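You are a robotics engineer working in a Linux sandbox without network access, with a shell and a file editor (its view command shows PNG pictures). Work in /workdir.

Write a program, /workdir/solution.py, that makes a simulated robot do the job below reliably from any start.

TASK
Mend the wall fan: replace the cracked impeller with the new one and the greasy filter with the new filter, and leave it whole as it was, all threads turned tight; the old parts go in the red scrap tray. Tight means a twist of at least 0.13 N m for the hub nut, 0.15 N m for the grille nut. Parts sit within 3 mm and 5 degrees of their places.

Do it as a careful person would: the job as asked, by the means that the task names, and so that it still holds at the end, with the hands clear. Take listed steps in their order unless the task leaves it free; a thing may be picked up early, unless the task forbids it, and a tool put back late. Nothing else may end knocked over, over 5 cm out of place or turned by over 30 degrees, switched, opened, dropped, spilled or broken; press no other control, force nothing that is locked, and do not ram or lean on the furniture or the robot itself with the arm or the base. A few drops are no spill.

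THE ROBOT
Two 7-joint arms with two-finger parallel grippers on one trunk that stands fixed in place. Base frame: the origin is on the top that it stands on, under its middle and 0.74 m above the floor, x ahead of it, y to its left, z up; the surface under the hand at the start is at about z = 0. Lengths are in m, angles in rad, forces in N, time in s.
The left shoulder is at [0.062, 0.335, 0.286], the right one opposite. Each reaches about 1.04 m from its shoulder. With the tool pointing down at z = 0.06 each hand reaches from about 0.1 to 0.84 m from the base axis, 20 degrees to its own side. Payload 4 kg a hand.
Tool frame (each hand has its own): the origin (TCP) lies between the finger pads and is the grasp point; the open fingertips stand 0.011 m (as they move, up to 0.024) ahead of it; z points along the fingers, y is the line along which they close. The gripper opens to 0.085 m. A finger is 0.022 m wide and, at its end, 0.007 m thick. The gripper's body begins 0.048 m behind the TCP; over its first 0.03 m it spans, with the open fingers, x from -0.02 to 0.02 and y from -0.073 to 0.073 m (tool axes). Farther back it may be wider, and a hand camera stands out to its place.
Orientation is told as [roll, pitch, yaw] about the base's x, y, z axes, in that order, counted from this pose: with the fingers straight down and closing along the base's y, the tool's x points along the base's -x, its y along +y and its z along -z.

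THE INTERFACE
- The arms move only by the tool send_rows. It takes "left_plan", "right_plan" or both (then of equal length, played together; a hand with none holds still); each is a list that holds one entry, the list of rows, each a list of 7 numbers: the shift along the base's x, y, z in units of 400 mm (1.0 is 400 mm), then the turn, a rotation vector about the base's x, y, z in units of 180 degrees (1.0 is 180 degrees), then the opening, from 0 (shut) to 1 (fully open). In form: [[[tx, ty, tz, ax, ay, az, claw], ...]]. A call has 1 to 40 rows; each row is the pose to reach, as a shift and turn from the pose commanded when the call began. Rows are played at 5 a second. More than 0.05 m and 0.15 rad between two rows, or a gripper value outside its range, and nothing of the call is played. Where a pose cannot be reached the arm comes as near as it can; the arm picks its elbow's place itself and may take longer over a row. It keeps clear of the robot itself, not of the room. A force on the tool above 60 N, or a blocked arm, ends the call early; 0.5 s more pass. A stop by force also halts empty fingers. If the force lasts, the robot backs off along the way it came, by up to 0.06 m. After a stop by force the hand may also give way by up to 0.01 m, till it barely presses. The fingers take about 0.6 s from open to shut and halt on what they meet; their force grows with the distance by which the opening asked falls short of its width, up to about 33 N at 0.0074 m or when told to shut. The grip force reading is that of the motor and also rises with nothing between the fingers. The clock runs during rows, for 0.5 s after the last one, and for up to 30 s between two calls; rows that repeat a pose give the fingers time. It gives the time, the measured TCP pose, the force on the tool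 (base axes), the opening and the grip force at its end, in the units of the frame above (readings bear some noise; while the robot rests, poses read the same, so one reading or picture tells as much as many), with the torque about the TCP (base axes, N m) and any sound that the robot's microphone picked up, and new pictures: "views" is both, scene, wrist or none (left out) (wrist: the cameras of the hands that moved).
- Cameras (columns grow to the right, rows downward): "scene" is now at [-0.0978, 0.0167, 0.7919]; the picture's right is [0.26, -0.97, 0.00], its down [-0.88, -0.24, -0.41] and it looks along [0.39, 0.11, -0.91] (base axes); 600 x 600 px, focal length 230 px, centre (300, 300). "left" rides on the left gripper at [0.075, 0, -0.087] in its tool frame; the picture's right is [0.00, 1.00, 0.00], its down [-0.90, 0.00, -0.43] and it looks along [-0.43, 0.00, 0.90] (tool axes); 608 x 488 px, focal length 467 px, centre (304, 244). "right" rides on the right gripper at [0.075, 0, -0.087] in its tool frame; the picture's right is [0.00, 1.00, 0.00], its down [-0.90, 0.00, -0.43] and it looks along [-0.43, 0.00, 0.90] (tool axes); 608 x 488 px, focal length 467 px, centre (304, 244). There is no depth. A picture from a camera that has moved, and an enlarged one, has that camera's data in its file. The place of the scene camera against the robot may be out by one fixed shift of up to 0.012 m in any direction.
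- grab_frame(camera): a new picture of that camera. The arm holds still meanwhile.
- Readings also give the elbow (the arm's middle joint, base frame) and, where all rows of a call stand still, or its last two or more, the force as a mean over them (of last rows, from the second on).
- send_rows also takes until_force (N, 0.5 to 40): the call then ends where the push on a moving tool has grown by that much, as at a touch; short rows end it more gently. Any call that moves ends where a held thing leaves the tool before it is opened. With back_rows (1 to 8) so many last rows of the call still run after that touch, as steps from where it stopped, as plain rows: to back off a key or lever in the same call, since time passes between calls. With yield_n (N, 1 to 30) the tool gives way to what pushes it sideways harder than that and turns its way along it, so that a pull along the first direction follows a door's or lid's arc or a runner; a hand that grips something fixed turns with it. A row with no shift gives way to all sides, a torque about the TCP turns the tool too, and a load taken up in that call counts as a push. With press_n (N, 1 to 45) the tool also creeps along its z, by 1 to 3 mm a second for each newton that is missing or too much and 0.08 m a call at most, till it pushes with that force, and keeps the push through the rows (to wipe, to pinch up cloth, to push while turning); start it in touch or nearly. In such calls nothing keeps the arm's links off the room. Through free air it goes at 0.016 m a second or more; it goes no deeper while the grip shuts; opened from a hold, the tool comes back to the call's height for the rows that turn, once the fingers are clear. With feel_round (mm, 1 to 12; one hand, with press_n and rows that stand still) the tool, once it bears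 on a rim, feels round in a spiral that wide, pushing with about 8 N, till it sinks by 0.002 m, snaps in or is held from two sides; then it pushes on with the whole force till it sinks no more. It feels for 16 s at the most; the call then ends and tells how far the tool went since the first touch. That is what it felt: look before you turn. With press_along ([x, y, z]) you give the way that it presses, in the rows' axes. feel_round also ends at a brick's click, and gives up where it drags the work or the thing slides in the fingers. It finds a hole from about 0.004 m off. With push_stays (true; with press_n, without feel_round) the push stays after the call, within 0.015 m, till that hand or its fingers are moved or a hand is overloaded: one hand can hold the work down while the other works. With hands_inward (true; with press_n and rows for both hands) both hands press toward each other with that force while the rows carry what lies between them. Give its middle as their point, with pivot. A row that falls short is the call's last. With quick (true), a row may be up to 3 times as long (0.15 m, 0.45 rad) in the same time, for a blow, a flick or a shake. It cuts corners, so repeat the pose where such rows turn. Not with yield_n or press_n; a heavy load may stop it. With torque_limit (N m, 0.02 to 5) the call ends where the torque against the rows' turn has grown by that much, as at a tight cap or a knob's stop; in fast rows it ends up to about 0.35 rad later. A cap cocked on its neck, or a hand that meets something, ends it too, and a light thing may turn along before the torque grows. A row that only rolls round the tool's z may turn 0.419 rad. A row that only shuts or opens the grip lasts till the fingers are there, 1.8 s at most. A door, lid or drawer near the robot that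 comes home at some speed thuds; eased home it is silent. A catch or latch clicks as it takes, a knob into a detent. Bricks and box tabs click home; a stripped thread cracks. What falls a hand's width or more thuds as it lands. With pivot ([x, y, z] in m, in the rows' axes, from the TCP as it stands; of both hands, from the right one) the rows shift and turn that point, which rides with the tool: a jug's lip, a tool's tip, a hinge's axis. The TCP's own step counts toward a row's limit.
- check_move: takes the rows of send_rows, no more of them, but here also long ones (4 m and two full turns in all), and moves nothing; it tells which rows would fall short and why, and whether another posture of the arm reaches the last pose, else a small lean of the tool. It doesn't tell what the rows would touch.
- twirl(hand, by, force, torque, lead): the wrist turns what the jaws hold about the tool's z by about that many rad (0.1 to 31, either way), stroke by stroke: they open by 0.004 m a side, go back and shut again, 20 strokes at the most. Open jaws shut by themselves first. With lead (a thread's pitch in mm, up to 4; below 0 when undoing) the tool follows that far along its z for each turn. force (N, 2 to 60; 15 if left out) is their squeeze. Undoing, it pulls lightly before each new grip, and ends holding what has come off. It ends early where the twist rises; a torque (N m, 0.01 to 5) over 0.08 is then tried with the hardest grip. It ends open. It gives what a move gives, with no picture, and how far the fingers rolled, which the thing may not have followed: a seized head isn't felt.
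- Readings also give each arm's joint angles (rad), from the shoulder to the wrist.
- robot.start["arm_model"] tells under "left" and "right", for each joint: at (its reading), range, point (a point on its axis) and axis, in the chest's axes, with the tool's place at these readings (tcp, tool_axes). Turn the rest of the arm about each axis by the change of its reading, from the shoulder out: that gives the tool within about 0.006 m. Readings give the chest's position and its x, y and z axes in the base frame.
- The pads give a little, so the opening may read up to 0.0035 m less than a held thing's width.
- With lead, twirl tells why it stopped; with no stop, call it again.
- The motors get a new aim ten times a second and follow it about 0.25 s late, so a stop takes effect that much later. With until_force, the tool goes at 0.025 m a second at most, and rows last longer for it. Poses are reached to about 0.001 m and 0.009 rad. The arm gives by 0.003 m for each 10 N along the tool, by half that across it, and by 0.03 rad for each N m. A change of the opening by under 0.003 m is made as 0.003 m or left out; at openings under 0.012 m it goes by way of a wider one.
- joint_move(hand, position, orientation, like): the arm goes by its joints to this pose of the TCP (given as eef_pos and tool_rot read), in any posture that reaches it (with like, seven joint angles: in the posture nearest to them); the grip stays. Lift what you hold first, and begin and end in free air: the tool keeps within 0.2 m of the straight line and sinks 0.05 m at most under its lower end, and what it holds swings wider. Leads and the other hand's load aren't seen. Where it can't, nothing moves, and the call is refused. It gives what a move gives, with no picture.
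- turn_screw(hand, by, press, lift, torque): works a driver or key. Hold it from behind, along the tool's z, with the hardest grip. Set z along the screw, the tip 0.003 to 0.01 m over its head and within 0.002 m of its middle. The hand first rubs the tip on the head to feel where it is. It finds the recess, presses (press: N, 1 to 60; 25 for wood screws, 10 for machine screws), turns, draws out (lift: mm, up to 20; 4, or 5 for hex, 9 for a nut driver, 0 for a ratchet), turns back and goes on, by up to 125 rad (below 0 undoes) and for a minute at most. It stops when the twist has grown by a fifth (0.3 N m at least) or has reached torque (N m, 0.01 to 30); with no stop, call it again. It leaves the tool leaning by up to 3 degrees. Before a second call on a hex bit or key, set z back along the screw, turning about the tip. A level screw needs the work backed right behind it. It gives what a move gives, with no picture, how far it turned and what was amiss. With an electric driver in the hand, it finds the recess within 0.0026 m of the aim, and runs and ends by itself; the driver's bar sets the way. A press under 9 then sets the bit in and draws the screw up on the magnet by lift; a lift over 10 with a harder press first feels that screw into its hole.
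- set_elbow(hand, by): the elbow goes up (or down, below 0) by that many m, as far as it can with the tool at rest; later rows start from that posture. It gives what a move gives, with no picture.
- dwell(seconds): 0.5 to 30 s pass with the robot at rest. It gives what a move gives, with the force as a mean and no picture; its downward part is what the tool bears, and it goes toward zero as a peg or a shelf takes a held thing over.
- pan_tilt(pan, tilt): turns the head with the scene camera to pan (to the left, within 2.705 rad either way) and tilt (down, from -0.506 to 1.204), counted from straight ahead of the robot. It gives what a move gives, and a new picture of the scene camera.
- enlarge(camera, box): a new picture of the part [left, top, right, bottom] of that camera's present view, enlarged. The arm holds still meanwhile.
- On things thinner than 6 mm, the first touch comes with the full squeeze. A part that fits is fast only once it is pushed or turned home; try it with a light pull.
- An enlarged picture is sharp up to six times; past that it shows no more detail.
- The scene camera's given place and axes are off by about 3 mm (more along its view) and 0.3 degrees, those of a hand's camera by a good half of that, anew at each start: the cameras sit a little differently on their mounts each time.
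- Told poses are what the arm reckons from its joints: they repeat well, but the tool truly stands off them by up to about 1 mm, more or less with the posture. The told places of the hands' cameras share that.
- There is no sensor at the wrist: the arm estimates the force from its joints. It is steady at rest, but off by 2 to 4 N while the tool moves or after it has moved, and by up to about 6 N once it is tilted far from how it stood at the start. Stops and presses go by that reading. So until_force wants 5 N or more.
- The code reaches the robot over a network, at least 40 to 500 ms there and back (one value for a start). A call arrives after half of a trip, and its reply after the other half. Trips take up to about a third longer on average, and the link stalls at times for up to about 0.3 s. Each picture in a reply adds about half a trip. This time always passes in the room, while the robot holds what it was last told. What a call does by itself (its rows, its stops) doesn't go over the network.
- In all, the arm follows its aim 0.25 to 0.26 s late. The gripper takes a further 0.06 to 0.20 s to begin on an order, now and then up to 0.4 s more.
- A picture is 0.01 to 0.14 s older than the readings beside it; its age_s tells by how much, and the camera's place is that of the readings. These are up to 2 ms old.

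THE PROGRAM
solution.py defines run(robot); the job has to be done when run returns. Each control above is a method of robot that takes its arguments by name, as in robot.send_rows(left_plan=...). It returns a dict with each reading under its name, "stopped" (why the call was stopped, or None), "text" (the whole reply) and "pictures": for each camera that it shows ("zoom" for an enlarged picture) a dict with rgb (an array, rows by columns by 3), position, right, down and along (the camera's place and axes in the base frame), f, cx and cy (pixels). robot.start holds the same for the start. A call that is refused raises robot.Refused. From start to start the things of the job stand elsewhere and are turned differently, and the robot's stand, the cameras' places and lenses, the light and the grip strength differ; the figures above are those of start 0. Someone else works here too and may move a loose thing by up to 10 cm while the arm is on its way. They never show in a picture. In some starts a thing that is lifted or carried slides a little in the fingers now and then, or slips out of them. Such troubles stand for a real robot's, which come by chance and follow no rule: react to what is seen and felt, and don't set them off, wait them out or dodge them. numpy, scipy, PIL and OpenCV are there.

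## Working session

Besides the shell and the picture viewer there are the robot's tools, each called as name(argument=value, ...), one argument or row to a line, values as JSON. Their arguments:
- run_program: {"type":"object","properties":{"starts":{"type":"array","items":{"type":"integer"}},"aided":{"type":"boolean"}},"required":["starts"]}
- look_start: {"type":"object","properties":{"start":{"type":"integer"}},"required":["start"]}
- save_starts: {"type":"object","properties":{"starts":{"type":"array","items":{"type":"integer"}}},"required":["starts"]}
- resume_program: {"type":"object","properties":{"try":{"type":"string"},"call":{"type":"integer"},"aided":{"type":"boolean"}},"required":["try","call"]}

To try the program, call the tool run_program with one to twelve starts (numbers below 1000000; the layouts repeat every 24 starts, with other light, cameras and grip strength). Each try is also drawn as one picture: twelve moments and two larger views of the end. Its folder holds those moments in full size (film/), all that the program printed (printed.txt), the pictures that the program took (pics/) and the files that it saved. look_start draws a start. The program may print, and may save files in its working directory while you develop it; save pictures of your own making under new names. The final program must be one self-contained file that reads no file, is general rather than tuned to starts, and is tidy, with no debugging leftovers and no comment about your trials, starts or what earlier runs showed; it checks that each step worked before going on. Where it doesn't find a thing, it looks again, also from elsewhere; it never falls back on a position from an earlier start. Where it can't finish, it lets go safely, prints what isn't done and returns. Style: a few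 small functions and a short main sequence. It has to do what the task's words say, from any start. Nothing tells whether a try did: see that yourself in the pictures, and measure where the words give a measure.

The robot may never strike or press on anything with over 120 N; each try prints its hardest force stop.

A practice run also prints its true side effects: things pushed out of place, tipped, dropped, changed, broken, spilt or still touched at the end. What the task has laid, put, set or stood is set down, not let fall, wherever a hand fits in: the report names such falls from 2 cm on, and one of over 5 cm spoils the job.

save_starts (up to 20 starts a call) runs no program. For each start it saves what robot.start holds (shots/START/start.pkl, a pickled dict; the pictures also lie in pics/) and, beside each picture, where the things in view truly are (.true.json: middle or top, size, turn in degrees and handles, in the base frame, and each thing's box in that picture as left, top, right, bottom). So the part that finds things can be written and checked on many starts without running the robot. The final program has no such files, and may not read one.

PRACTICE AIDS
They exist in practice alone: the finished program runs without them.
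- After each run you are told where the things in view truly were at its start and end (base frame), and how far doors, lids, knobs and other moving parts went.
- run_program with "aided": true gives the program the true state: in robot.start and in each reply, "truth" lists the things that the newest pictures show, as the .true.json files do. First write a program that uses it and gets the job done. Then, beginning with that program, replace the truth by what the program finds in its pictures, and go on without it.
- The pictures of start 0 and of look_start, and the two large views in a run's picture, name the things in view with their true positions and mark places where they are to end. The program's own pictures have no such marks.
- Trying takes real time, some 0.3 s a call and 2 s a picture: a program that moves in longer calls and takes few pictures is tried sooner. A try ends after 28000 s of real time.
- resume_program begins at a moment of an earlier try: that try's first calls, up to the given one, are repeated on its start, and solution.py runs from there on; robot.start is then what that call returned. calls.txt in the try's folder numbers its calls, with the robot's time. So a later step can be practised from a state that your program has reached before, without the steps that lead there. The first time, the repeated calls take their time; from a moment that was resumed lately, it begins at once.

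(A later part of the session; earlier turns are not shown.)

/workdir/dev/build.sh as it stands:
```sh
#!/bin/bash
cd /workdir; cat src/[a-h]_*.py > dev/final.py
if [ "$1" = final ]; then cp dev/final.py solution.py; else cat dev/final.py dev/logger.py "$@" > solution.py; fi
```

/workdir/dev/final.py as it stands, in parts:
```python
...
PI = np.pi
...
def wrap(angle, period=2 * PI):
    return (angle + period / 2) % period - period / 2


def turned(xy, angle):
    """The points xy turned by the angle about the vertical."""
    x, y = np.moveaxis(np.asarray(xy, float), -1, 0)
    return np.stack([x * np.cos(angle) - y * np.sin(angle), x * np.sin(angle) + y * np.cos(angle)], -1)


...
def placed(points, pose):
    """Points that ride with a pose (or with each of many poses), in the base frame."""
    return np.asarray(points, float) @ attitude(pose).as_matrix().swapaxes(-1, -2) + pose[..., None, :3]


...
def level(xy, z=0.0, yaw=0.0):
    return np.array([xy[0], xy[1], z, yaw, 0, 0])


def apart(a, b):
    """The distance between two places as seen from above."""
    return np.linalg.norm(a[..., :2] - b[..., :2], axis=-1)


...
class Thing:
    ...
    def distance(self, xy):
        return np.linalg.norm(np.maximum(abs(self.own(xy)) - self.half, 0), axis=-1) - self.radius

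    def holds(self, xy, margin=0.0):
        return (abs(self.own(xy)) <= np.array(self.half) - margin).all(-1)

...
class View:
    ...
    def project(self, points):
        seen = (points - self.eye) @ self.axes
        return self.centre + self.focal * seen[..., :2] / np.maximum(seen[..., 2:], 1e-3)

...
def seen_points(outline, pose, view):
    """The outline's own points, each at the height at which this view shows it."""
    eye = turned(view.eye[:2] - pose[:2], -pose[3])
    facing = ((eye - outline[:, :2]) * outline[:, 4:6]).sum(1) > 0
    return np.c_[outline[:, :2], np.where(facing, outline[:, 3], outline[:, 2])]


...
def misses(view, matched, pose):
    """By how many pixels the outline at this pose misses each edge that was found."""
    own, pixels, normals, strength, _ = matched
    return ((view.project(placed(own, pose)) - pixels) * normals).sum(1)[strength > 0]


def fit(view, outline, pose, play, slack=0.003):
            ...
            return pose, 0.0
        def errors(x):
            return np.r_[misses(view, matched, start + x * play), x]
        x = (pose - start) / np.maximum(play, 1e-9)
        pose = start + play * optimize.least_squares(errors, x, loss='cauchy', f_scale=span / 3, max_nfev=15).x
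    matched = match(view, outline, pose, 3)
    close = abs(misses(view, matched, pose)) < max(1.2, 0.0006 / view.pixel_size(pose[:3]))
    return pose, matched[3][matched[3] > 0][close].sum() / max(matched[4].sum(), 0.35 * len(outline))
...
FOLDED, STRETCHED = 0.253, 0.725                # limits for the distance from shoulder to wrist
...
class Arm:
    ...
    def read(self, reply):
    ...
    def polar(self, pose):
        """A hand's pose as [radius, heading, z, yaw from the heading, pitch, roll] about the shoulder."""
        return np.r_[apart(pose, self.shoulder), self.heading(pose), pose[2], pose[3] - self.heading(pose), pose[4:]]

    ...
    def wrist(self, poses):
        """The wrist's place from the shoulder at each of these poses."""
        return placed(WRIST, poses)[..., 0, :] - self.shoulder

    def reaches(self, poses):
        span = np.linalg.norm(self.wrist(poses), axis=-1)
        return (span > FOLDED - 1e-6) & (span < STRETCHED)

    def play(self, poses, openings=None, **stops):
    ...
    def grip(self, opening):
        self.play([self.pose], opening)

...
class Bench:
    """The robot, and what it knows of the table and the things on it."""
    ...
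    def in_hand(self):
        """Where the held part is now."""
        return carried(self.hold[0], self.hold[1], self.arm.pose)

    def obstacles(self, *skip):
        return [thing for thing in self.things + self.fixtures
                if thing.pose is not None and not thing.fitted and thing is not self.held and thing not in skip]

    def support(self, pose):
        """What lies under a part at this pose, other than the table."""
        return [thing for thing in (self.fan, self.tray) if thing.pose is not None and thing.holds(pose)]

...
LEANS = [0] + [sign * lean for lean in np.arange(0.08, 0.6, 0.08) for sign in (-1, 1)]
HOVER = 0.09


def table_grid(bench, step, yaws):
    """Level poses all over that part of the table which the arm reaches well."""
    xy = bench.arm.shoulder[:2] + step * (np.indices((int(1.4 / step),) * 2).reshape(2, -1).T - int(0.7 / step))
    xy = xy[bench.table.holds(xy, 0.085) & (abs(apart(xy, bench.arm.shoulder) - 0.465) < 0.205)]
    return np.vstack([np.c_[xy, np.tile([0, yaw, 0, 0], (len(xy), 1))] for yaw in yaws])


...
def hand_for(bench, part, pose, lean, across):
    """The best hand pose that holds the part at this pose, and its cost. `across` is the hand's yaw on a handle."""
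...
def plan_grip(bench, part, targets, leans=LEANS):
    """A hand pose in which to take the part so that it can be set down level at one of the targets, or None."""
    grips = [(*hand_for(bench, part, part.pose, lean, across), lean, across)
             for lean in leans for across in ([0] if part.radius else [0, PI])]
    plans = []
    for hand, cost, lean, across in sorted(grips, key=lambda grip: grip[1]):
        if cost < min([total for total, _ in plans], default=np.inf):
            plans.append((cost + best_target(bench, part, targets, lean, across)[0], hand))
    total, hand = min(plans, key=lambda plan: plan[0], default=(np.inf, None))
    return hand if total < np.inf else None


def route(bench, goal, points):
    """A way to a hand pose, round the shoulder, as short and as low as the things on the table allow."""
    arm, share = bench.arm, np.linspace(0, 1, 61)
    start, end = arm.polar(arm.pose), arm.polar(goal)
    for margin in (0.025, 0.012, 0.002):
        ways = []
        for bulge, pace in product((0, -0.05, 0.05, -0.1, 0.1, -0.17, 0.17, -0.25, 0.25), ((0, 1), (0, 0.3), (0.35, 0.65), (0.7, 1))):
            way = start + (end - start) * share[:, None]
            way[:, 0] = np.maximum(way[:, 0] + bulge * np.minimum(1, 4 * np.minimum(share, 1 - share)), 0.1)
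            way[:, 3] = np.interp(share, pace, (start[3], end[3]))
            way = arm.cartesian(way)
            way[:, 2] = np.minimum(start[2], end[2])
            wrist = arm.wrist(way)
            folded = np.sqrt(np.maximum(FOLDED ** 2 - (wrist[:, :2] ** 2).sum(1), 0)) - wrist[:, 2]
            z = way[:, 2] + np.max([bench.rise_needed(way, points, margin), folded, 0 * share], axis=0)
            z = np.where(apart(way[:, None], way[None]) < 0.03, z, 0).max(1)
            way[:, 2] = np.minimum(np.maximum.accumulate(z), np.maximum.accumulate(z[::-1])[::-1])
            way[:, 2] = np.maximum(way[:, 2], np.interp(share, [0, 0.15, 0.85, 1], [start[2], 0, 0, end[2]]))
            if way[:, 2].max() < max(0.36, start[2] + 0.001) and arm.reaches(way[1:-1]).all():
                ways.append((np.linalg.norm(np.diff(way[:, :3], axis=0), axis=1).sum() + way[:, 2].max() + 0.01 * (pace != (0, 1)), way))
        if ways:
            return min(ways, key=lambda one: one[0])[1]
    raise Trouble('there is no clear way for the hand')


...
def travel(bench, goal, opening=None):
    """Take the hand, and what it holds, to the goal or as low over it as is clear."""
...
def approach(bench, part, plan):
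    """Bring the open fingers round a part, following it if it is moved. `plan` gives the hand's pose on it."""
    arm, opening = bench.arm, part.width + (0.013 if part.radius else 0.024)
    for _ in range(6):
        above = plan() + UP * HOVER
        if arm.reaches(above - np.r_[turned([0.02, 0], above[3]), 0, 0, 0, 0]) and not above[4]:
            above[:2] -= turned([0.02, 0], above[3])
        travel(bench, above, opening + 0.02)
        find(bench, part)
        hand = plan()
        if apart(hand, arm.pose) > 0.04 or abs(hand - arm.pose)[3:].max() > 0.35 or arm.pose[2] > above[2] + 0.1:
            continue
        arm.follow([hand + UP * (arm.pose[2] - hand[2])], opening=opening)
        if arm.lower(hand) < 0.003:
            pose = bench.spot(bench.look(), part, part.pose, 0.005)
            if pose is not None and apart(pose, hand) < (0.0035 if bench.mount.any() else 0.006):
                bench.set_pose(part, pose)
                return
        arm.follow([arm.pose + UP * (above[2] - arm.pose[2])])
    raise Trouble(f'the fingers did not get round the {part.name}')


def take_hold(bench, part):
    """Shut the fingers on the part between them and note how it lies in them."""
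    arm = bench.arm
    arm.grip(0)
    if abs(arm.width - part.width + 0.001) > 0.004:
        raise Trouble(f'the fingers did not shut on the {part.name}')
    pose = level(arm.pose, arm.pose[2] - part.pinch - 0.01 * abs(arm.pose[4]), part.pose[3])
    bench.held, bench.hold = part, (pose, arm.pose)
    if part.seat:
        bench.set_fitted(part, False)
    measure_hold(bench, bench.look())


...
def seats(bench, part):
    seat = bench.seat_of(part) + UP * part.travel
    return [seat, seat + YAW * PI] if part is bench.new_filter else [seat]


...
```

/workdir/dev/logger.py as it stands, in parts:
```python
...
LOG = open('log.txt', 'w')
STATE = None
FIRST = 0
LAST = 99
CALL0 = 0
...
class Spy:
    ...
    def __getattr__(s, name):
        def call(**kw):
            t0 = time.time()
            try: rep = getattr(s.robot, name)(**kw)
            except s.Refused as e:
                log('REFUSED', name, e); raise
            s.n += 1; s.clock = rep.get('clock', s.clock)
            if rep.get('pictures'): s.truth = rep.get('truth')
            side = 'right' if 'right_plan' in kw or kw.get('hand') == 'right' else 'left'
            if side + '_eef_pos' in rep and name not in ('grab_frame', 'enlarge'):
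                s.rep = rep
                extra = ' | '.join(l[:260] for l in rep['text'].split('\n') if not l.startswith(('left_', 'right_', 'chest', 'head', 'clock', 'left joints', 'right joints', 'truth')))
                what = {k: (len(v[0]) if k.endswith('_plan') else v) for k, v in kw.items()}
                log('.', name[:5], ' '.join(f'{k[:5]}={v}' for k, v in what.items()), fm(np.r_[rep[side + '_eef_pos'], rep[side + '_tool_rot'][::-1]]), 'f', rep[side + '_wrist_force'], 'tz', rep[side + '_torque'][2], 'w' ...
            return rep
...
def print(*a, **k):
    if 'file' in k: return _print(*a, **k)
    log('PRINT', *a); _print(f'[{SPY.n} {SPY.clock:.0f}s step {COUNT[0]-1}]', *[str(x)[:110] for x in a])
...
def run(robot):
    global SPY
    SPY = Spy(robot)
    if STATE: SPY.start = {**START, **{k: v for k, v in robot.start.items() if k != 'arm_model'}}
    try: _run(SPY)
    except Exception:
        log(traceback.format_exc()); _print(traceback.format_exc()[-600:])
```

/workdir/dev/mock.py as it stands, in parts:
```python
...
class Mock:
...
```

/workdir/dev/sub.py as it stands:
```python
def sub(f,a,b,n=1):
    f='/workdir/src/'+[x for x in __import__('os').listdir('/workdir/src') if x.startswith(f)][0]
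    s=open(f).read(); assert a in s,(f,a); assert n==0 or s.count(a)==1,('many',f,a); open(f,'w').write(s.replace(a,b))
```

View /workdir/runs/018_start22/film.png

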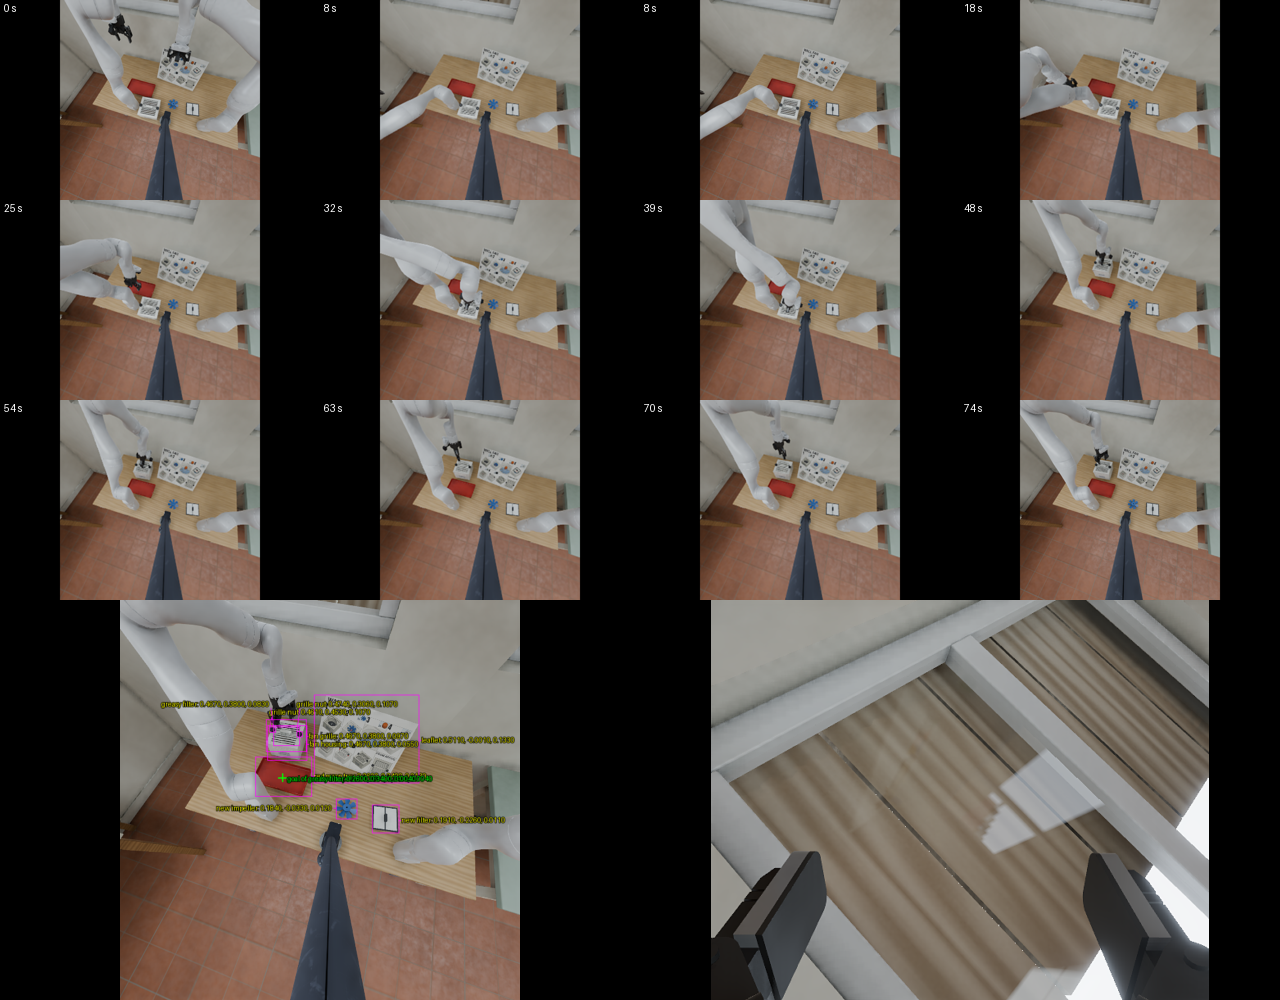

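```bash
cd /workdir; python3 - <<'E'
import sys; sys.path.insert(0,'dev')
from sub import sub
sub('f',"np.minimum(share, 1 - share)), 0.1)","np.minimum(share, 1 - share)), np.minimum(way[:, 0], 0.25))")
sub('h',"""    if bench.home is not None:
        pick""","""    if bench.home is not None and (apart(bench.fan.pose, bench.home) > 0.025 or abs(bench.fan.pose[3] - bench.home[3]) > 0.3):
        pick""")
E
dev/build.sh; python3 dev/mock.py $(seq 0 23) 2>&1 | cut -c1-100 | uniq -c | grep -v "mended" | grep -v calls | head
```

```text
      1 start 1 Trouble: there is no clear way for the hand
      5 Trouble: there is no clear way for the hand
      1 Not done: fit the new filter; fit the grille; tighten the first grille nut; tighten the second grill
      1 start 6 Trouble: there is no clear way for the hand
      5 Trouble: there is no clear way for the hand
      1 Not done: fit the new impeller; tighten the hub nut; fit the new filter; fit the grille; tighten the
      1 start 15 Trouble: there is no way to grip the new filter
      5 Trouble: there is no way to grip the new filter
      1 Not done: fit the new filter; fit the grille; tighten the first grille nut; tighten the second grill
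```

```bash
cd /workdir; cat > /tmp/dbg.py <<'E'
import sys; sys.argv=['x']
exec(open('/workdir/dev/mock.py').read().split("V='-v'")[0]); V=False
np.set_printoptions(precision=3,suppress=True)
_r=route
def route(b,goal,points):
    try: return _r(b,goal,points)
    except Trouble:
        print('route fail',b.held and b.held.name,b.arm.polar(b.arm.pose),b.arm.polar(goal),goal,[ (t.name,round(float(t.distance(placed(points,p)).min()),3)) for p in (b.arm.pose,goal) for t in b.obstacles() if t.distance(placed(points,p)).min()<0.03], np.linalg.norm(b.arm.wrist(np.array([b.arm.pose,goal])),axis=1)); raise SystemExit
for s in (1,6,15):
    R=Mock(s)
    try: run(R)
    except SystemExit: pass
p=B.new_filter; print(p.pose,B.arm.polar(p.pose),B.fan.pose,B.arm.polar(B.fan.pose),[hand_for(B,p,q,0,a)[1] for q in [p.pose]+seats(B,p) for a in (0,PI)])
E
python3 /tmp/dbg.py | cut -c1-400 | uniq
```

```text
route fail None [ 0.279 -0.633  0.109 -5.4    0.     0.   ] [ 0.618 -1.334  0.102 -4.129  0.     0.   ] [ 0.204 -0.266  0.102 -5.463  0.     0.   ] [('fan', 0.0), ('new filter', 0.0), ('arm', -0.002)] [0.318 0.635]
route fail None [ 0.461  0.169  0.24  -3.142  0.     0.   ] [ 0.278 -2.155  0.109 -5.4   -0.08   0.   ] [-0.093  0.104  0.109 -7.555 -0.08   0.   ] [('grille', 0.021), ('greasy filter', 0.0), ('cracked impeller', -0.026), ('scrap tray', 0.0), ('new impeller', -0.014), ('pole', 0.021)] [0.542 0.302]
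Trouble: there is no way to grip the new filter
Not done: fit the new filter; fit the grille; tighten the first grille nut; tighten the second grille nut; put the fan back
[0.079 0.143 0.    1.222 0.    0.   ] [ 0.193 -1.471  0.     2.693  0.     0.   ] [ 0.315  0.275 -0.002 -1.658  0.     0.   ] [ 0.262 -0.231 -0.002 -1.427  0.     0.   ] [np.float64(inf), np.float64(inf), np.float64(0.3429241062782154), np.float64(0.2853944244397432), np.float64(0.2853944244397432), np.float64(0.3429241062782154)]
```

```bash
cd /workdir; python3 - <<'E'
import sys; sys.path.insert(0,'dev')
from sub import sub
sub('f',"""    \"\"\"A hand pose in which to take the part so that it can be set down level at one of the targets, or None.\"\"\"
    grips = [(*hand_for(bench, part, part.pose, lean, across), lean, across)
             for lean in leans for across in ([0] if part.radius else [0, PI])]
    plans = []
    for hand, cost, lean, across in sorted(grips, key=lambda grip: grip[1]):
""","""    \"\"\"A hand pose in which to take the part so that it can be set down level at one of the targets, or None.

    A handle may be taken askew if its part lies on the table, where it can turn as the fingers shut.
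    \"\"\"
    skews = [0] if part.radius or bench.support(part.pose) else [0, -0.25, 0.25, -0.5, 0.5]
    grips, plans = [], []
    for lean, across, skew in product(leans, [0] if part.radius else [0, PI], skews):
        hand, cost = hand_for(bench, part, part.pose, lean, across + skew)
        grips.append((cost + 4 * abs(skew), hand, lean, across))
    for cost, hand, lean, across in sorted(grips, key=lambda grip: grip[0]):
""")
sub('f',"xy = xy[bench.table.holds(xy, 0.085) & (abs(apart(xy, bench.arm.shoulder) - 0.465) < 0.205)]","xy = xy[bench.table.holds(xy, 0.085) & (abs(apart(xy, bench.arm.shoulder) - 0.465) < 0.205) & (xy[:, 0] > 0.08)]")
sub('g',"""        if arm.reaches(above - np.r_[turned([0.02, 0], above[3]), 0, 0, 0, 0]) and not above[4]:
            above[:2] -= turned([0.02, 0], above[3])
        travel(bench, above, opening + 0.02)
""","""        travel(bench, above, opening + 0.02)
""")
sub('g',"""    pose = level(arm.pose, arm.pose[2] - part.pinch - 0.01 * abs(arm.pose[4]), part.pose[3])
""","""    yaw = part.pose[3] + (0 if part.radius else wrap(arm.pose[3] - part.pose[3], PI))
    pose = level(arm.pose, arm.pose[2] - part.pinch - 0.01 * abs(arm.pose[4]), yaw)
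""")
E
dev/build.sh; python3 dev/mock.py $(seq 0 23) 2>&1 | cut -c1-100 | uniq -c | grep -v "mended" | grep -v calls | head
```

```text
      1 start 6 Trouble: there is no clear way for the hand
      5 Trouble: there is no clear way for the hand
      1 Not done: fit the new impeller; tighten the hub nut; fit the new filter; fit the grille; tighten the
      1 start 15 Trouble: there is no clear way for the hand
      5 Trouble: there is no clear way for the hand
      1 Not done: fit the new filter; fit the grille; tighten the first grille nut; tighten the second grill
```

```bash
cd /workdir; sed -i 's/for s in (1,6,15)/for s in (6,15)/' /tmp/dbg.py; python3 /tmp/dbg.py | cut -c1-400 | uniq; python3 dev/mock.py 6 -v | cut -c1-120| grep -v Trouble
```

```text
route fail None [ 0.461  0.169  0.24  -3.142  0.     0.   ] [ 0.278 -2.155  0.109 -5.4   -0.08   0.   ] [-0.093  0.104  0.109 -7.555 -0.08   0.   ] [('grille', 0.021), ('greasy filter', 0.0), ('cracked impeller', -0.026), ('scrap tray', 0.0), ('new impeller', -0.014), ('pole', 0.021)] [0.542 0.302]
route fail new filter [ 0.193 -1.471  0.026 -3.09  -0.24   0.   ] [ 0.471 -1.357  0.029 -2.566 -0.24   0.   ] [ 0.16  -0.125  0.029 -3.922 -0.24   0.   ] [('pole', 0.009), ('foot of the pole', 0.007)] [0.278 0.542]
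[0.079 0.143 0.    1.222 0.    0.   ] [ 0.193 -1.471  0.     2.693  0.     0.   ] [ 0.315  0.275 -0.002 -1.658  0.     0.   ] [ 0.262 -0.231 -0.002 -1.427  0.     0.   ] [np.float64(inf), np.float64(inf), np.float64(0.33777697196479173), np.float64(0.2905415587531669), np.float64(0.2905415587531669), np.float64(0.33777697196479173)]
start 6    survey [] calls 4 t 9 cpu 0.1 [ 0.263  0.208  0.    -2.967  0.     0.   ]
   make_room [] calls 16 t 22 cpu 0.6 [ 2.850e-01  2.010e-01 -2.000e-03 -2.443e+00  0.000e+00  0.000e+00]
   calibrate [] calls 8 t 12 cpu 0.3 [ 2.850e-01  2.010e-01 -2.000e-03 -2.443e+00  0.000e+00  0.000e+00]
   take_off ['grille nut'] calls 41 t 95 cpu 0.3 [array([ 3.000e-01,  4.560e-01, -2.000e-03, -3.607e+00,  0.000e+00,
        0.000e+00])]
   take_off ['grille nut'] calls 41 t 104 cpu 0.3 [array([ 1.800e-01,  1.600e-02, -2.000e-03, -4.437e+00,  0.000e+00,
        0.000e+00])]
   take_off ['grille'] calls 18 t 37 cpu 0.6 [array([ 6.600e-01,  2.960e-01, -2.000e-03, -2.352e+00,  0.000e+00,
        0.000e+00])]
   scrap ['greasy filter'] calls 21 t 31 cpu 0.5 [array([ 5.400e-01,  4.550e-01,  2.000e-03, -2.356e+00,  0.000e+00,
        0.000e+00])]
   take_off ['hub nut'] calls 38 t 98 cpu 0.3 [array([ 1.400e-01,  7.600e-02, -2.000e-03, -5.104e+00,  0.000e+00,
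        0.000e+00])]
   scrap ['cracked impeller'] calls 22 t 34 cpu 0.5 [array([ 0.45 ,  0.365,  0.002, -1.507,  0.   ,  0.   ])]
   put_on ['new impeller'] calls 12 t 12 cpu 3.5 [array([-0.093,  0.104,  0.   ,  0.803,  0.   ,  0.   ])]
   stand_aside [] calls 2 t 6 cpu 0.1 [ 2.850e-01  2.010e-01 -2.000e-03 -2.443e+00  0.000e+00  0.000e+00]
Not done: fit the new impeller; tighten the hub nut; fit the new filter; fit the grille; tighten the first grille nut; t
   calls 223 t 459 cpu 7 moved [ 0.26  0.21  0.   -2.97  0.    0.  ]
```

```bash
cd /workdir; python3 - <<'E'
import sys; sys.path.insert(0,'dev')
from sub import sub
sub('f',"""        for bulge, pace in product((0, -0.05, 0.05, -0.1, 0.1, -0.17, 0.17, -0.25, 0.25), ((0, 1), (0, 0.3), (0.35, 0.65), (0.7, 1))):
            way = start + (end - start) * share[:, None]
            way[:, 0] = np.maximum(way[:, 0] + bulge * np.minimum(1, 4 * np.minimum(share, 1 - share)), np.minimum(way[:, 0], 0.25))
""","""        for bulge, pace in product(BULGES, PACES):
            way = start + (end - start) * share[:, None]
            way[:, :2] += np.outer(np.minimum(1, 4 * np.minimum(share, 1 - share)), bulge)
            way[:, 0] = np.maximum(way[:, 0], min(start[0], end[0], 0.185))
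""")
sub('f',"""HOVER = 0.09
""","""BULGES = [(out, 0) for out in (0, -.05, .05, -.1, .1, -.17, .17, -.25, .25, -.4)] + [(0, .3), (0, -.3), (0, .6), (-.1, .5)]
PACES = [(0, 1), (0, 0.3), (0.35, 0.65), (0.7, 1)]   # the part of a way on which the hand turns
HOVER = 0.09
""")
sub('f',"0.01 * (pace != (0, 1))","0.01 * (pace != (0, 1)) + 0.3 * np.abs(bulge).sum()")
sub('d',"""        return (span > FOLDED - 1e-6) & (span < STRETCHED)
""","""        off_body = apart(placed([(0, 0, 0.1), (-0.08, 0, 0.085)], poses), self.shoulder) > (0.14, 0.1)
        return (span > FOLDED - 1e-6) & (span < STRETCHED) & off_body.all(-1)
""")
E
dev/build.sh; python3 dev/mock.py $(seq 0 23) 2>&1 | cut -c1-100 | uniq -c | grep -v "mended" | grep -v calls | head
```

```text
(no output)
```

run_program(
  starts=[0,6,15,13,20,22],
  aided=true,
)

```text
start 0: the program ran to its end; ended at 482 s after 295 calls; force stops 0; side effects: none; picture: runs/019_start0/film.png
truly, at the start (base frame, m): fan housing middle [0.141, 0.17, 0.055], turned -90.0 degrees; new impeller middle [0.252, -0.064, 0.012], turned -11.0 degrees; new filter middle [0.376, -0.226, 0.011], turned 70.0 degrees; fan grille middle [0.141, 0.17, 0.097], turned -90.0 degrees; grille nut middle [0.141, 0.244, 0.107], turned -90.0 degrees; grille nut middle [0.14, 0.096, 0.107], turned -90.0 degrees; greasy filter middle [0.141, 0.17, 0.083], turned -90.0 degrees; red scrap tray top [0.26, 0.44, 0.004], turned -90.0 degrees; red scrap tray middle [0.26, 0.44, 0.013], turned -90.0 degrees; leaflet middle [0.545, 0.185, 0.133], turned -89.0 degrees
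truly, at the end (base frame, m): fan housing middle [0.257, 0.109, 0.055], turned -90.0 degrees; new impeller middle [0.252, -0.064, 0.012], turned -11.0 degrees; new filter middle [0.376, -0.226, 0.011], turned 70.0 degrees; fan grille middle [0.257, 0.109, 0.097], turned -90.0 degrees; grille nut middle [0.258, 0.183, 0.107], turned -90.0 degrees; grille nut middle [0.257, 0.035, 0.107], turned -90.0 degrees; greasy filter middle [0.257, 0.109, 0.083], turned -90.0 degrees; red scrap tray top [0.26, 0.44, 0.004], turned -90.0 degrees
[70 130s step 3] Trouble: the fingers did not get round the grille nut
[114 199s step 3] Trouble: the fingers did not get round the grille nut
[158 266s step 3] Trouble: the fingers did not get round the grille nut
[202 333s step 3] Trouble: the fingers did not get round the grille nut
[246 400s step 3] Trouble: the fingers did not get round the grille nut
[290 469s step 3] Trouble: the fingers did not get round the grille nut
[295 482s step 4] Not done: take off the first grille nut; take off the second grille nut; take off the grille; scrap the greasy

start 6: the program ran to its end; ended at 506 s after 295 calls; force stops 0; side effects: none; picture: runs/019_start6/film.png
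truly, at the start (base frame, m): fan housing middle [0.263, 0.208, 0.055], turned -170.0 degrees; new impeller middle [-0.093, 0.104, 0.012], turned 46.0 degrees; new filter middle [0.123, -0.135, 0.011], turned 30.0 degrees; fan grille middle [0.263, 0.208, 0.097], turned -170.0 degrees; grille nut middle [0.336, 0.221, 0.107], turned -170.0 degrees; grille nut middle [0.19, 0.195, 0.107], turned -170.0 degrees; greasy filter middle [0.263, 0.208, 0.083], turned -170.0 degrees; red scrap tray top [0.495, 0.41, 0.004], turned -135.0 degrees; leaflet middle [0.468, 0.023, 0.133], turned -127.0 degrees; red scrap tray middle [0.495, 0.41, 0.013], turned -135.0 degrees
truly, at the end (base frame, m): fan housing middle [0.286, 0.2, 0.055], turned -139.0 degrees; new impeller middle [-0.093, 0.104, 0.012], turned 46.0 degrees; new filter middle [0.123, -0.135, 0.011], turned 30.0 degrees; fan grille middle [0.286, 0.2, 0.097], turned -139.0 degrees; grille nut middle [0.342, 0.248, 0.107], turned -139.0 degrees; grille nut middle [0.23, 0.151, 0.107], turned -139.0 degrees; greasy filter middle [0.286, 0.2, 0.083], turned -139.0 degrees; red scrap tray top [0.495, 0.41, 0.004], turned -135.0 degrees
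[70 130s step 3] Trouble: the fingers did not get round the grille nut
[114 203s step 3] Trouble: the fingers did not get round the grille nut
[158 275s step 3] Trouble: the fingers did not get round the grille nut
[202 347s step 3] Trouble: the fingers did not get round the grille nut
[246 419s step 3] Trouble: the fingers did not get round the grille nut
[290 492s step 3] Trouble: the fingers did not get round the grille nut
[295 506s step 4] Not done: take off the first grille nut; take off the second grille nut; take off the grille; scrap the greasy

start 15: the program ran to its end; ended at 419 s after 294 calls; force stops 0; side effects: none; picture: runs/019_start15/film.png
truly, at the start (base frame, m): fan housing middle [0.301, 0.288, 0.055], turned -95.0 degrees; new impeller middle [0.162, -0.027, 0.012], turned -98.0 degrees; new filter middle [0.079, 0.143, 0.011], turned 70.0 degrees; fan grille middle [0.301, 0.288, 0.097], turned -95.0 degrees; grille nut middle [0.308, 0.362, 0.107], turned -95.0 degrees; grille nut middle [0.295, 0.214, 0.107], turned -95.0 degrees; greasy filter middle [0.301, 0.288, 0.083], turned -95.0 degrees; red scrap tray top [0.566, 0.481, 0.004], turned -135.0 degrees; leaflet middle [0.574, 0.13, 0.133], turned -146.0 degrees; red scrap tray middle [0.566, 0.481, 0.013], turned -135.0 degrees
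truly, at the end (base frame, m): fan housing middle [0.314, 0.275, 0.055], turned -95.0 degrees; new impeller middle [0.162, -0.027, 0.012], turned -98.0 degrees; new filter middle [0.079, 0.143, 0.011], turned 70.0 degrees; fan grille middle [0.314, 0.275, 0.097], turned -95.0 degrees; grille nut middle [0.321, 0.349, 0.107], turned -95.0 degrees; grille nut middle [0.308, 0.202, 0.107], turned -95.0 degrees; greasy filter middle [0.314, 0.275, 0.083], turned -95.0 degrees; red scrap tray top [0.566, 0.481, 0.004], turned -135.0 degrees
[70 114s step 3] Trouble: the fingers did not get round the grille nut
[114 174s step 3] Trouble: the fingers did not get round the grille nut
[158 232s step 3] Trouble: the fingers did not get round the grille nut
[202 290s step 3] Trouble: the fingers did not get round the grille nut
[246 349s step 3] Trouble: the fingers did not get round the grille nut
[290 408s step 3] Trouble: the fingers did not get round the grille nut
[294 419s step 4] Not done: take off the first grille nut; take off the second grille nut; take off the grille; scrap the greasy

start 13: the program ran to its end; ended at 429 s after 294 calls; force stops 0; side effects: none; picture: runs/019_start13/film.png
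truly, at the start (base frame, m): fan housing middle [0.252, 0.4, 0.055], turned -132.0 degrees; new impeller middle [0.193, 0.078, 0.012], turned 143.0 degrees; new filter middle [0.107, -0.097, 0.011], turned -73.0 degrees; fan grille middle [0.252, 0.4, 0.097], turned -132.0 degrees; grille nut middle [0.301, 0.455, 0.107], turned -132.0 degrees; grille nut middle [0.202, 0.344, 0.107], turned -132.0 degrees; greasy filter middle [0.252, 0.4, 0.083], turned -132.0 degrees; red scrap tray top [0.566, 0.481, 0.004], turned -135.0 degrees; leaflet middle [0.554, 0.172, 0.133], turned -138.0 degrees; red scrap tray middle [0.566, 0.481, 0.013], turned -135.0 degrees
truly, at the end (base frame, m): fan housing middle [0.301, 0.441, 0.055], turned -86.0 degrees; new impeller middle [0.193, 0.078, 0.012], turned 143.0 degrees; new filter middle [0.107, -0.097, 0.011], turned -73.0 degrees; fan grille middle [0.301, 0.441, 0.097], turned -86.0 degrees; grille nut middle [0.297, 0.515, 0.107], turned -86.0 degrees; grille nut middle [0.306, 0.367, 0.107], turned -86.0 degrees; greasy filter middle [0.301, 0.441, 0.083], turned -86.0 degrees; red scrap tray top [0.566, 0.481, 0.004], turned -135.0 degrees
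[70 112s step 3] Trouble: the fingers did not get round the grille nut
[114 174s step 3] Trouble: the fingers did not get round the grille nut
[158 236s step 3] Trouble: the fingers did not get round the grille nut
[202 297s step 3] Trouble: the fingers did not get round the grille nut
[246 358s step 3] Trouble: the fingers did not get round the grille nut
[290 419s step 3] Trouble: the fingers did not get round the grille nut
[294 429s step 4] Not done: take off the first grille nut; take off the second grille nut; take off the grille; scrap the greasy

start 20: the program ran to its end; ended at 445 s after 295 calls; force stops 0; side effects: none; picture: runs/019_start20/film.png
truly, at the start (base frame, m): fan housing middle [0.167, 0.147, 0.055], turned -59.0 degrees; new impeller middle [0.052, -0.127, 0.012], turned 66.0 degrees; new filter middle [0.346, -0.229, 0.011], turned 38.0 degrees; fan grille middle [0.167, 0.147, 0.097], turned -59.0 degrees; grille nut middle [0.128, 0.211, 0.107], turned -59.0 degrees; grille nut middle [0.206, 0.084, 0.107], turned -59.0 degrees; greasy filter middle [0.167, 0.147, 0.083], turned -59.0 degrees; red scrap tray top [0.26, 0.44, 0.004], turned -90.0 degrees; leaflet middle [0.525, 0.171, 0.133], turned -88.0 degrees; red scrap tray middle [0.26, 0.44, 0.013], turned -90.0 degrees
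truly, at the end (base frame, m): fan housing middle [0.209, 0.049, 0.055], turned -59.0 degrees; new impeller middle [0.052, -0.127, 0.012], turned 66.0 degrees; new filter middle [0.346, -0.229, 0.011], turned 38.0 degrees; fan grille middle [0.209, 0.049, 0.097], turned -59.0 degrees; grille nut middle [0.17, 0.112, 0.107], turned -59.0 degrees; grille nut middle [0.247, -0.014, 0.107], turned -59.0 degrees; greasy filter middle [0.209, 0.049, 0.083], turned -59.0 degrees; red scrap tray top [0.26, 0.44, 0.004], turned -90.0 degrees
[70 117s step 3] Trouble: the fingers did not get round the grille nut
[114 180s step 3] Trouble: the fingers did not get round the grille nut
[158 243s step 3] Trouble: the fingers did not get round the grille nut
[202 306s step 3] Trouble: the fingers did not get round the grille nut
[246 370s step 3] Trouble: the fingers did not get round the grille nut
[290 432s step 3] Trouble: the fingers did not get round the grille nut
[295 445s step 4] Not done: take off the first grille nut; take off the second grille nut; take off the grille; scrap the greasy

start 22: the program ran to its end; ended at 452 s after 295 calls; force stops 0; side effects: none; picture: runs/019_start22/film.png
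truly, at the start (base frame, m): fan housing middle [0.065, 0.166, 0.055], turned -84.0 degrees; new impeller middle [0.184, -0.033, 0.012], turned -148.0 degrees; new filter middle [0.191, -0.226, 0.011], turned -171.0 degrees; fan grille middle [0.065, 0.166, 0.097], turned -84.0 degrees; grille nut middle [0.058, 0.24, 0.107], turned -84.0 degrees; grille nut middle [0.072, 0.093, 0.107], turned -84.0 degrees; greasy filter middle [0.065, 0.166, 0.083], turned -84.0 degrees; red scrap tray top [0.26, 0.34, 0.004], turned -90.0 degrees; leaflet middle [0.511, -0.001, 0.133], turned -98.0 degrees; red scrap tray middle [0.26, 0.34, 0.013], turned -90.0 degrees
truly, at the end (base frame, m): fan housing middle [0.467, 0.378, 0.055], turned -85.0 degrees; new impeller middle [0.184, -0.033, 0.012], turned -148.0 degrees; new filter middle [0.191, -0.226, 0.011], turned -171.0 degrees; fan grille middle [0.467, 0.379, 0.097], turned -85.0 degrees; grille nut middle [0.46, 0.452, 0.107], turned -85.0 degrees; grille nut middle [0.473, 0.305, 0.107], turned -85.0 degrees; greasy filter middle [0.467, 0.379, 0.083], turned -85.0 degrees; red scrap tray top [0.26, 0.34, 0.004], turned -90.0 degrees
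[71 127s step 3] Trouble: the fingers did not get round the grille nut
[115 190s step 3] Trouble: the fingers did not get round the grille nut
[159 254s step 3] Trouble: the fingers did not get round the grille nut
[203 316s step 3] Trouble: the fingers did not get round the grille nut
[247 380s step 3] Trouble: the fingers did not get round the grille nut
[291 442s step 3] Trouble: the fingers did not get round the grille nut
[295 452s step 4] Not done: take off the first grille nut; take off the second grille nut; take off the grille; scrap the greasy
```

```bash
cd /workdir; sed -n '/===== 3/,$p' runs/019_start0/log.txt | head -22 | cut -c1-220; for s in 0 6 15 13 20 22; do grep "spot grille nut" runs/019_start$s/log.txt | head -2 | cut -c1-150; done; python3 - <<'E'
import cv2,numpy as np
cv2.imwrite('/tmp/a.png',np.hstack([cv2.imread(f) for f in sorted(__import__('glob').glob('/workdir/runs/019_start0/pics/*left.png'))[10:12]]))
E
```

```text
[  28   61.6] ===== 3 take_off grille nut
[  28   61.6] > unscrew  grille nut
[  28   61.6]   > approach  grille nut 
[  28   61.6]     > travel  (257.1 35.6 195.5 | -6.394 0.000 0.000) 0.06
[  29   64.5]       . send_ left_=3 (258.2 36.1 215.9 | -0.105 0.000 0.002) f [1.9, -1.8, 0.9] tz -0.19 w 0.0605 el [0.06 0.22 0.69] 
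[  29   64.5]     > find  grille nut
[  30   64.5]       < spot fan z0.000 r0.194 [0.91, 0.49, 0.56, 0.49] (256.7 109.7 0.0 | 1.566 0.000 0.000) ERR (-0.3 0.7 0.0) yaw -0.3 tilt 0 0.6s
[  30   64.5]       < spot grille nut z0.099 r0.006 [0.78] (261.0 35.1 89.4 | 1.566 0.000 0.000) ERR (4.0 0.1 -9.6) yaw 0.0 tilt 0 0.0s
[  31   66.8]     . send_ left_=1 (260.1 35.4 215.6 | -0.105 0.000 0.004) f [1.5, -0.7, -0.2] tz -0.18 w 0.0403 el [0.06 0.21 0.69] 
[  32   67.7]     . send_ left_=1 (261.5 34.9 215.9 | -0.105 -0.004 -0.005) f [1.7, -1.2, 0.1] tz -0.11 w 0.0403 el [0.06 0.22 0.69] 
[  33   72.2]     . send_ left_=19 until=7 (261.1 35.4 124.6 | -0.104 0.008 -0.002) f [0.7, -0.6, 0.5] tz -0.06 w 0.0403 el [0.08 0.15 0.66] 
[  33   72.2]     < lower goal (261.0 35.1 105.5 | -6.386 0.000 0.000) height -0.9 0.0s
[  34   72.2]     < spot grille nut z0.089 r0.005 [0.71] (265.1 34.6 89.3 | 1.566 0.000 0.000) ERR (8.1 -0.4 -9.7) yaw 0.0 tilt 0 0.0s
[  35   74.2]     . send_ left_=3 (261.3 35.9 215.9 | -0.104 0.007 -0.002) f [0.0, -0.1, -0.6] tz -0.21 w 0.0403 el [0.06 0.21 0.69] 
[  35   74.2]     > travel  (261.0 35.1 195.5 | -6.386 0.000 0.000) 0.06
[  36   75.7]       . send_ left_=1 (260.7 34.6 215.6 | -0.096 0.000 0.002) f [-0.7, 0.1, 0.4] tz -0.13 w 0.0605 el [0.06 0.21 0.69] 
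[  36   75.7]     > find  grille nut
[  37   75.7]       < spot fan z0.000 r0.194 [0.9, 0.45, 0.57, 0.5] (257.1 109.6 0.1 | 1.565 0.000 0.000) ERR (0.1 0.6 0.1) yaw -0.3 tilt 0 0.6s
[  37   75.7]       < spot grille nut z0.099 r0.006 [0.77] (261.1 35.2 89.9 | 1.565 0.000 0.000) ERR (4.1 0.2 -9.1) yaw -0.0 tilt 0 0.0s
[  38   78.2]     . send_ left_=1 (261.4 34.9 215.7 | -0.105 0.000 0.001) f [-0.1, -0.2, 0.4] tz -0.19 w 0.0403 el [0.06 0.21 0.69] 
[  39   79.1]     . send_ left_=1 (261.4 35.9 215.6 | -0.105 0.000 0.001) f [-0.5, 0.4, -0.2] tz -0.16 w 0.0403 el [0.06 0.21 0.69] 
[  40   83.7]     . send_ left_=19 until=7 (260.7 34.5 125.5 | -0.099 -0.003 -0.003) f [-0.9, -1.5, -0.4] tz -0.2 w 0.0403 el [0.08 0.15 0.67] 
[  30   64.5]       < spot grille nut z0.099 r0.006 [0.78] (261.0 35.1 89.4 | 1.566 0.000 0.000) ERR (4.0 0.1 -9.6) yaw 0.0 tilt 0 0.0s
[  34   72.2]     < spot grille nut z0.089 r0.005 [0.71] (265.1 34.6 89.3 | 1.566 0.000 0.000) ERR (8.1 -0.4 -9.7) yaw 0.0 tilt 0 0.0s
[  30   61.7]       < spot grille nut z0.099 r0.006 [0.78] (235.5 151.6 87.4 | 0.711 0.000 0.000) ERR (5.5 0.6 -11.6) yaw 0.0 tilt 0 0.0s
[  34   69.7]     < spot grille nut z0.087 r0.005 [0.58] None 0.0s
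[  30   58.3]       < spot grille nut z0.099 r0.006 [0.84] (313.1 203.4 87.3 | 1.487 0.000 0.000) ERR (5.1 1.4 -11.7) yaw 0.0 tilt 0 0.0s
[  34   65.3]     < spot grille nut z0.087 r0.005 [0.62] None 0.0s
[  30   54.3]       < spot grille nut z0.099 r0.006 [0.75] (308.7 371.6 88.0 | 1.640 0.000 0.000) ERR (2.7 4.6 -11.0) yaw -0.0 tilt 0 0.0s
[  34   61.5]     < spot grille nut z0.088 r0.005 [0.65] None 0.0s
[  30   57.6]       < spot grille nut z0.099 r0.006 [0.81] (175.6 110.0 87.9 | -1.023 0.000 0.000) ERR (5.6 -2.0 -11.1) yaw -0.0 tilt 0 0.0s
[  34   64.7]     < spot grille nut z0.088 r0.005 [0.59] None 0.0s
[  31   67.1]       < spot grille nut z0.099 r0.006 [0.81] (462.2 456.9 88.0 | -1.480 0.000 0.000) ERR (2.2 4.9 -11.0) yaw 0.0 tilt 0 0.0s
[  35   74.7]     < spot grille nut z0.088 r0.005 [0.59] None 0.0s
```

View /tmp/a.png

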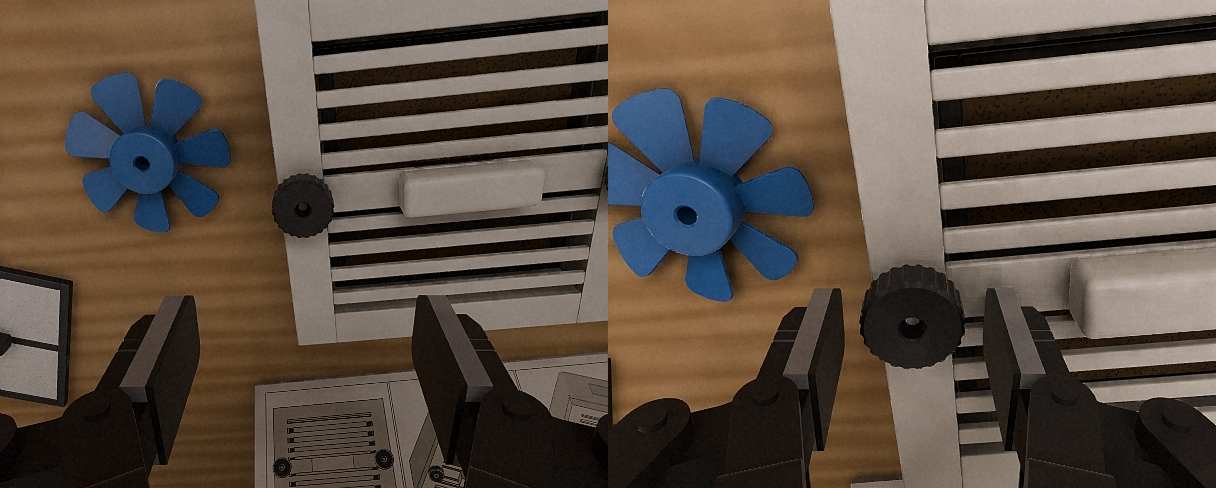

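```bash
cd /workdir; python3 - <<'E'
import sys; sys.path.insert(0,'dev')
from sub import sub
sub('c',"""        def errors(x):
            return np.r_[misses(view, matched, start + x * play), x]
        x = (pose - start) / np.maximum(play, 1e-9)
        pose = start + play * optimize.least_squares(errors, x, loss='cauchy', f_scale=span / 3, max_nfev=15).x
""","""
        def errors(x):
            miss = misses(view, matched, start + x * play)
            return np.r_[np.sign(miss) * np.sqrt(np.log1p((3 * miss / span) ** 2)) * span / 3, x]
        pose = start + play * optimize.least_squares(errors, (pose - start) / np.maximum(play, 1e-9), max_nfev=15).x
""")
s=open('dev/logger.py').read()
s=s.replace("""            if rep.get('pictures'): s.truth = rep.get('truth')
""","""            if rep.get('pictures'):
                s.truth = rep.get('truth'); b = BENCH
                pickle.dump(dict(n=s.n, k=s.n - CALL0, cam=list(rep['pictures']), position=[p['position'] for p in rep['pictures'].values()], truth=s.truth, pose=b.arm.pose, width=b.arm.width, mount=b.mount, held=b.held and (b.held.name, b.in_hand()), things=[(t.name, t.pose, t.fitted) for t in b.things]), FRAMES); FRAMES.flush()
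""").replace("STATE = None\n","STATE = None\nFRAMES = open('frames.pkl', 'wb')\n")
open('dev/logger.py','w').write(s)
E
dev/build.sh; cat runs/019_start0/pics/$(ls runs/019_start0/pics | grep left.json | head -3 | tail -1); ls runs/019_start0/pics | grep png | head -14 | tr '\n' ' '; grep -n grab runs/019_start0/calls.txt | head -12 | tr '\n' ' '
cat > dev/off.py <<'E'
import sys,pickle,json,time,glob,os
exec(open('/workdir/dev/final.py').read())
np.set_printoptions(precision=4,suppress=True,linewidth=200)
def load(f):
    j=json.load(open(f[:-4]+'.json')); j=j.get('camera',j) if isinstance(j.get('camera'),dict) else j
    return {**j,'rgb':cv2.imread(f)[...,::-1].copy()}
def draw(im,view,outline,pose,k=1,col=(0,255,0),off=(0,0)):
    for p in view.project(placed(seen_points(outline,pose,view),pose)): cv2.circle(im,tuple(np.round(((p+0.5-off)*k-0.5)*16).astype(int)),16,col,-1,cv2.LINE_AA,4)
def crop(view,pic,c,half,k):
    x,y=np.round(view.project(np.array(c))).astype(int); im=cv2.copyMakeBorder(pic['rgb'],600,600,600,600,0)[y+600-half:y+600+half,x+600-half:x+600+half]
    return cv2.resize(np.uint8(255*(im/255.)**0.6),None,fx=k,fy=k,interpolation=cv2.INTER_CUBIC),np.array([x-half,y-half])
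def save(ims,n=4):
    while len(ims)%n: ims.append(ims[0]*0)
    cv2.imwrite('/tmp/a.png',np.vstack([np.hstack(ims[i:i+n]) for i in range(0,len(ims),n)])[...,::-1])
class Fake: pass
def bench(s=0):
    r=Fake(); r.start=pickle.load(open(f'/workdir/shots/{s%24}/start.pkl','rb')); return Bench(r)
E
```

```text
{"position": [0.1397, 0.0808, 0.1985], "right": [-1.0, 0.0043, -0.0024], "down": [0.0022, 0.8218, 0.5697], "along": [0.0045, 0.5697, -0.8218], "f": 467.0, "cx": 304.0, "cy": 244.0, "age_s": 0.119}000_left.png 000_right.png 000_scene.png 005_scene.png 008_left.png 013_left.png 015_left.png 019_left.png 025_left.png 028_left.png 030_left.png 033_left.png 035_left.png 038_left.png 4:4 9.0 s grab_frame 6:6 21.9 s grab_frame 10:10 30.2 s grab_frame 12:12 32.1 s grab_frame 15:15 37.4 s grab_frame 20:20 44.3 s grab_frame 22:22 50.4 s grab_frame 24:24 54.2 s grab_frame 26:26 58.0 s grab_frame 28:28 61.9 s grab_frame 30:30 64.7 s grab_frame 34:34 72.6 s grab_frame 
```

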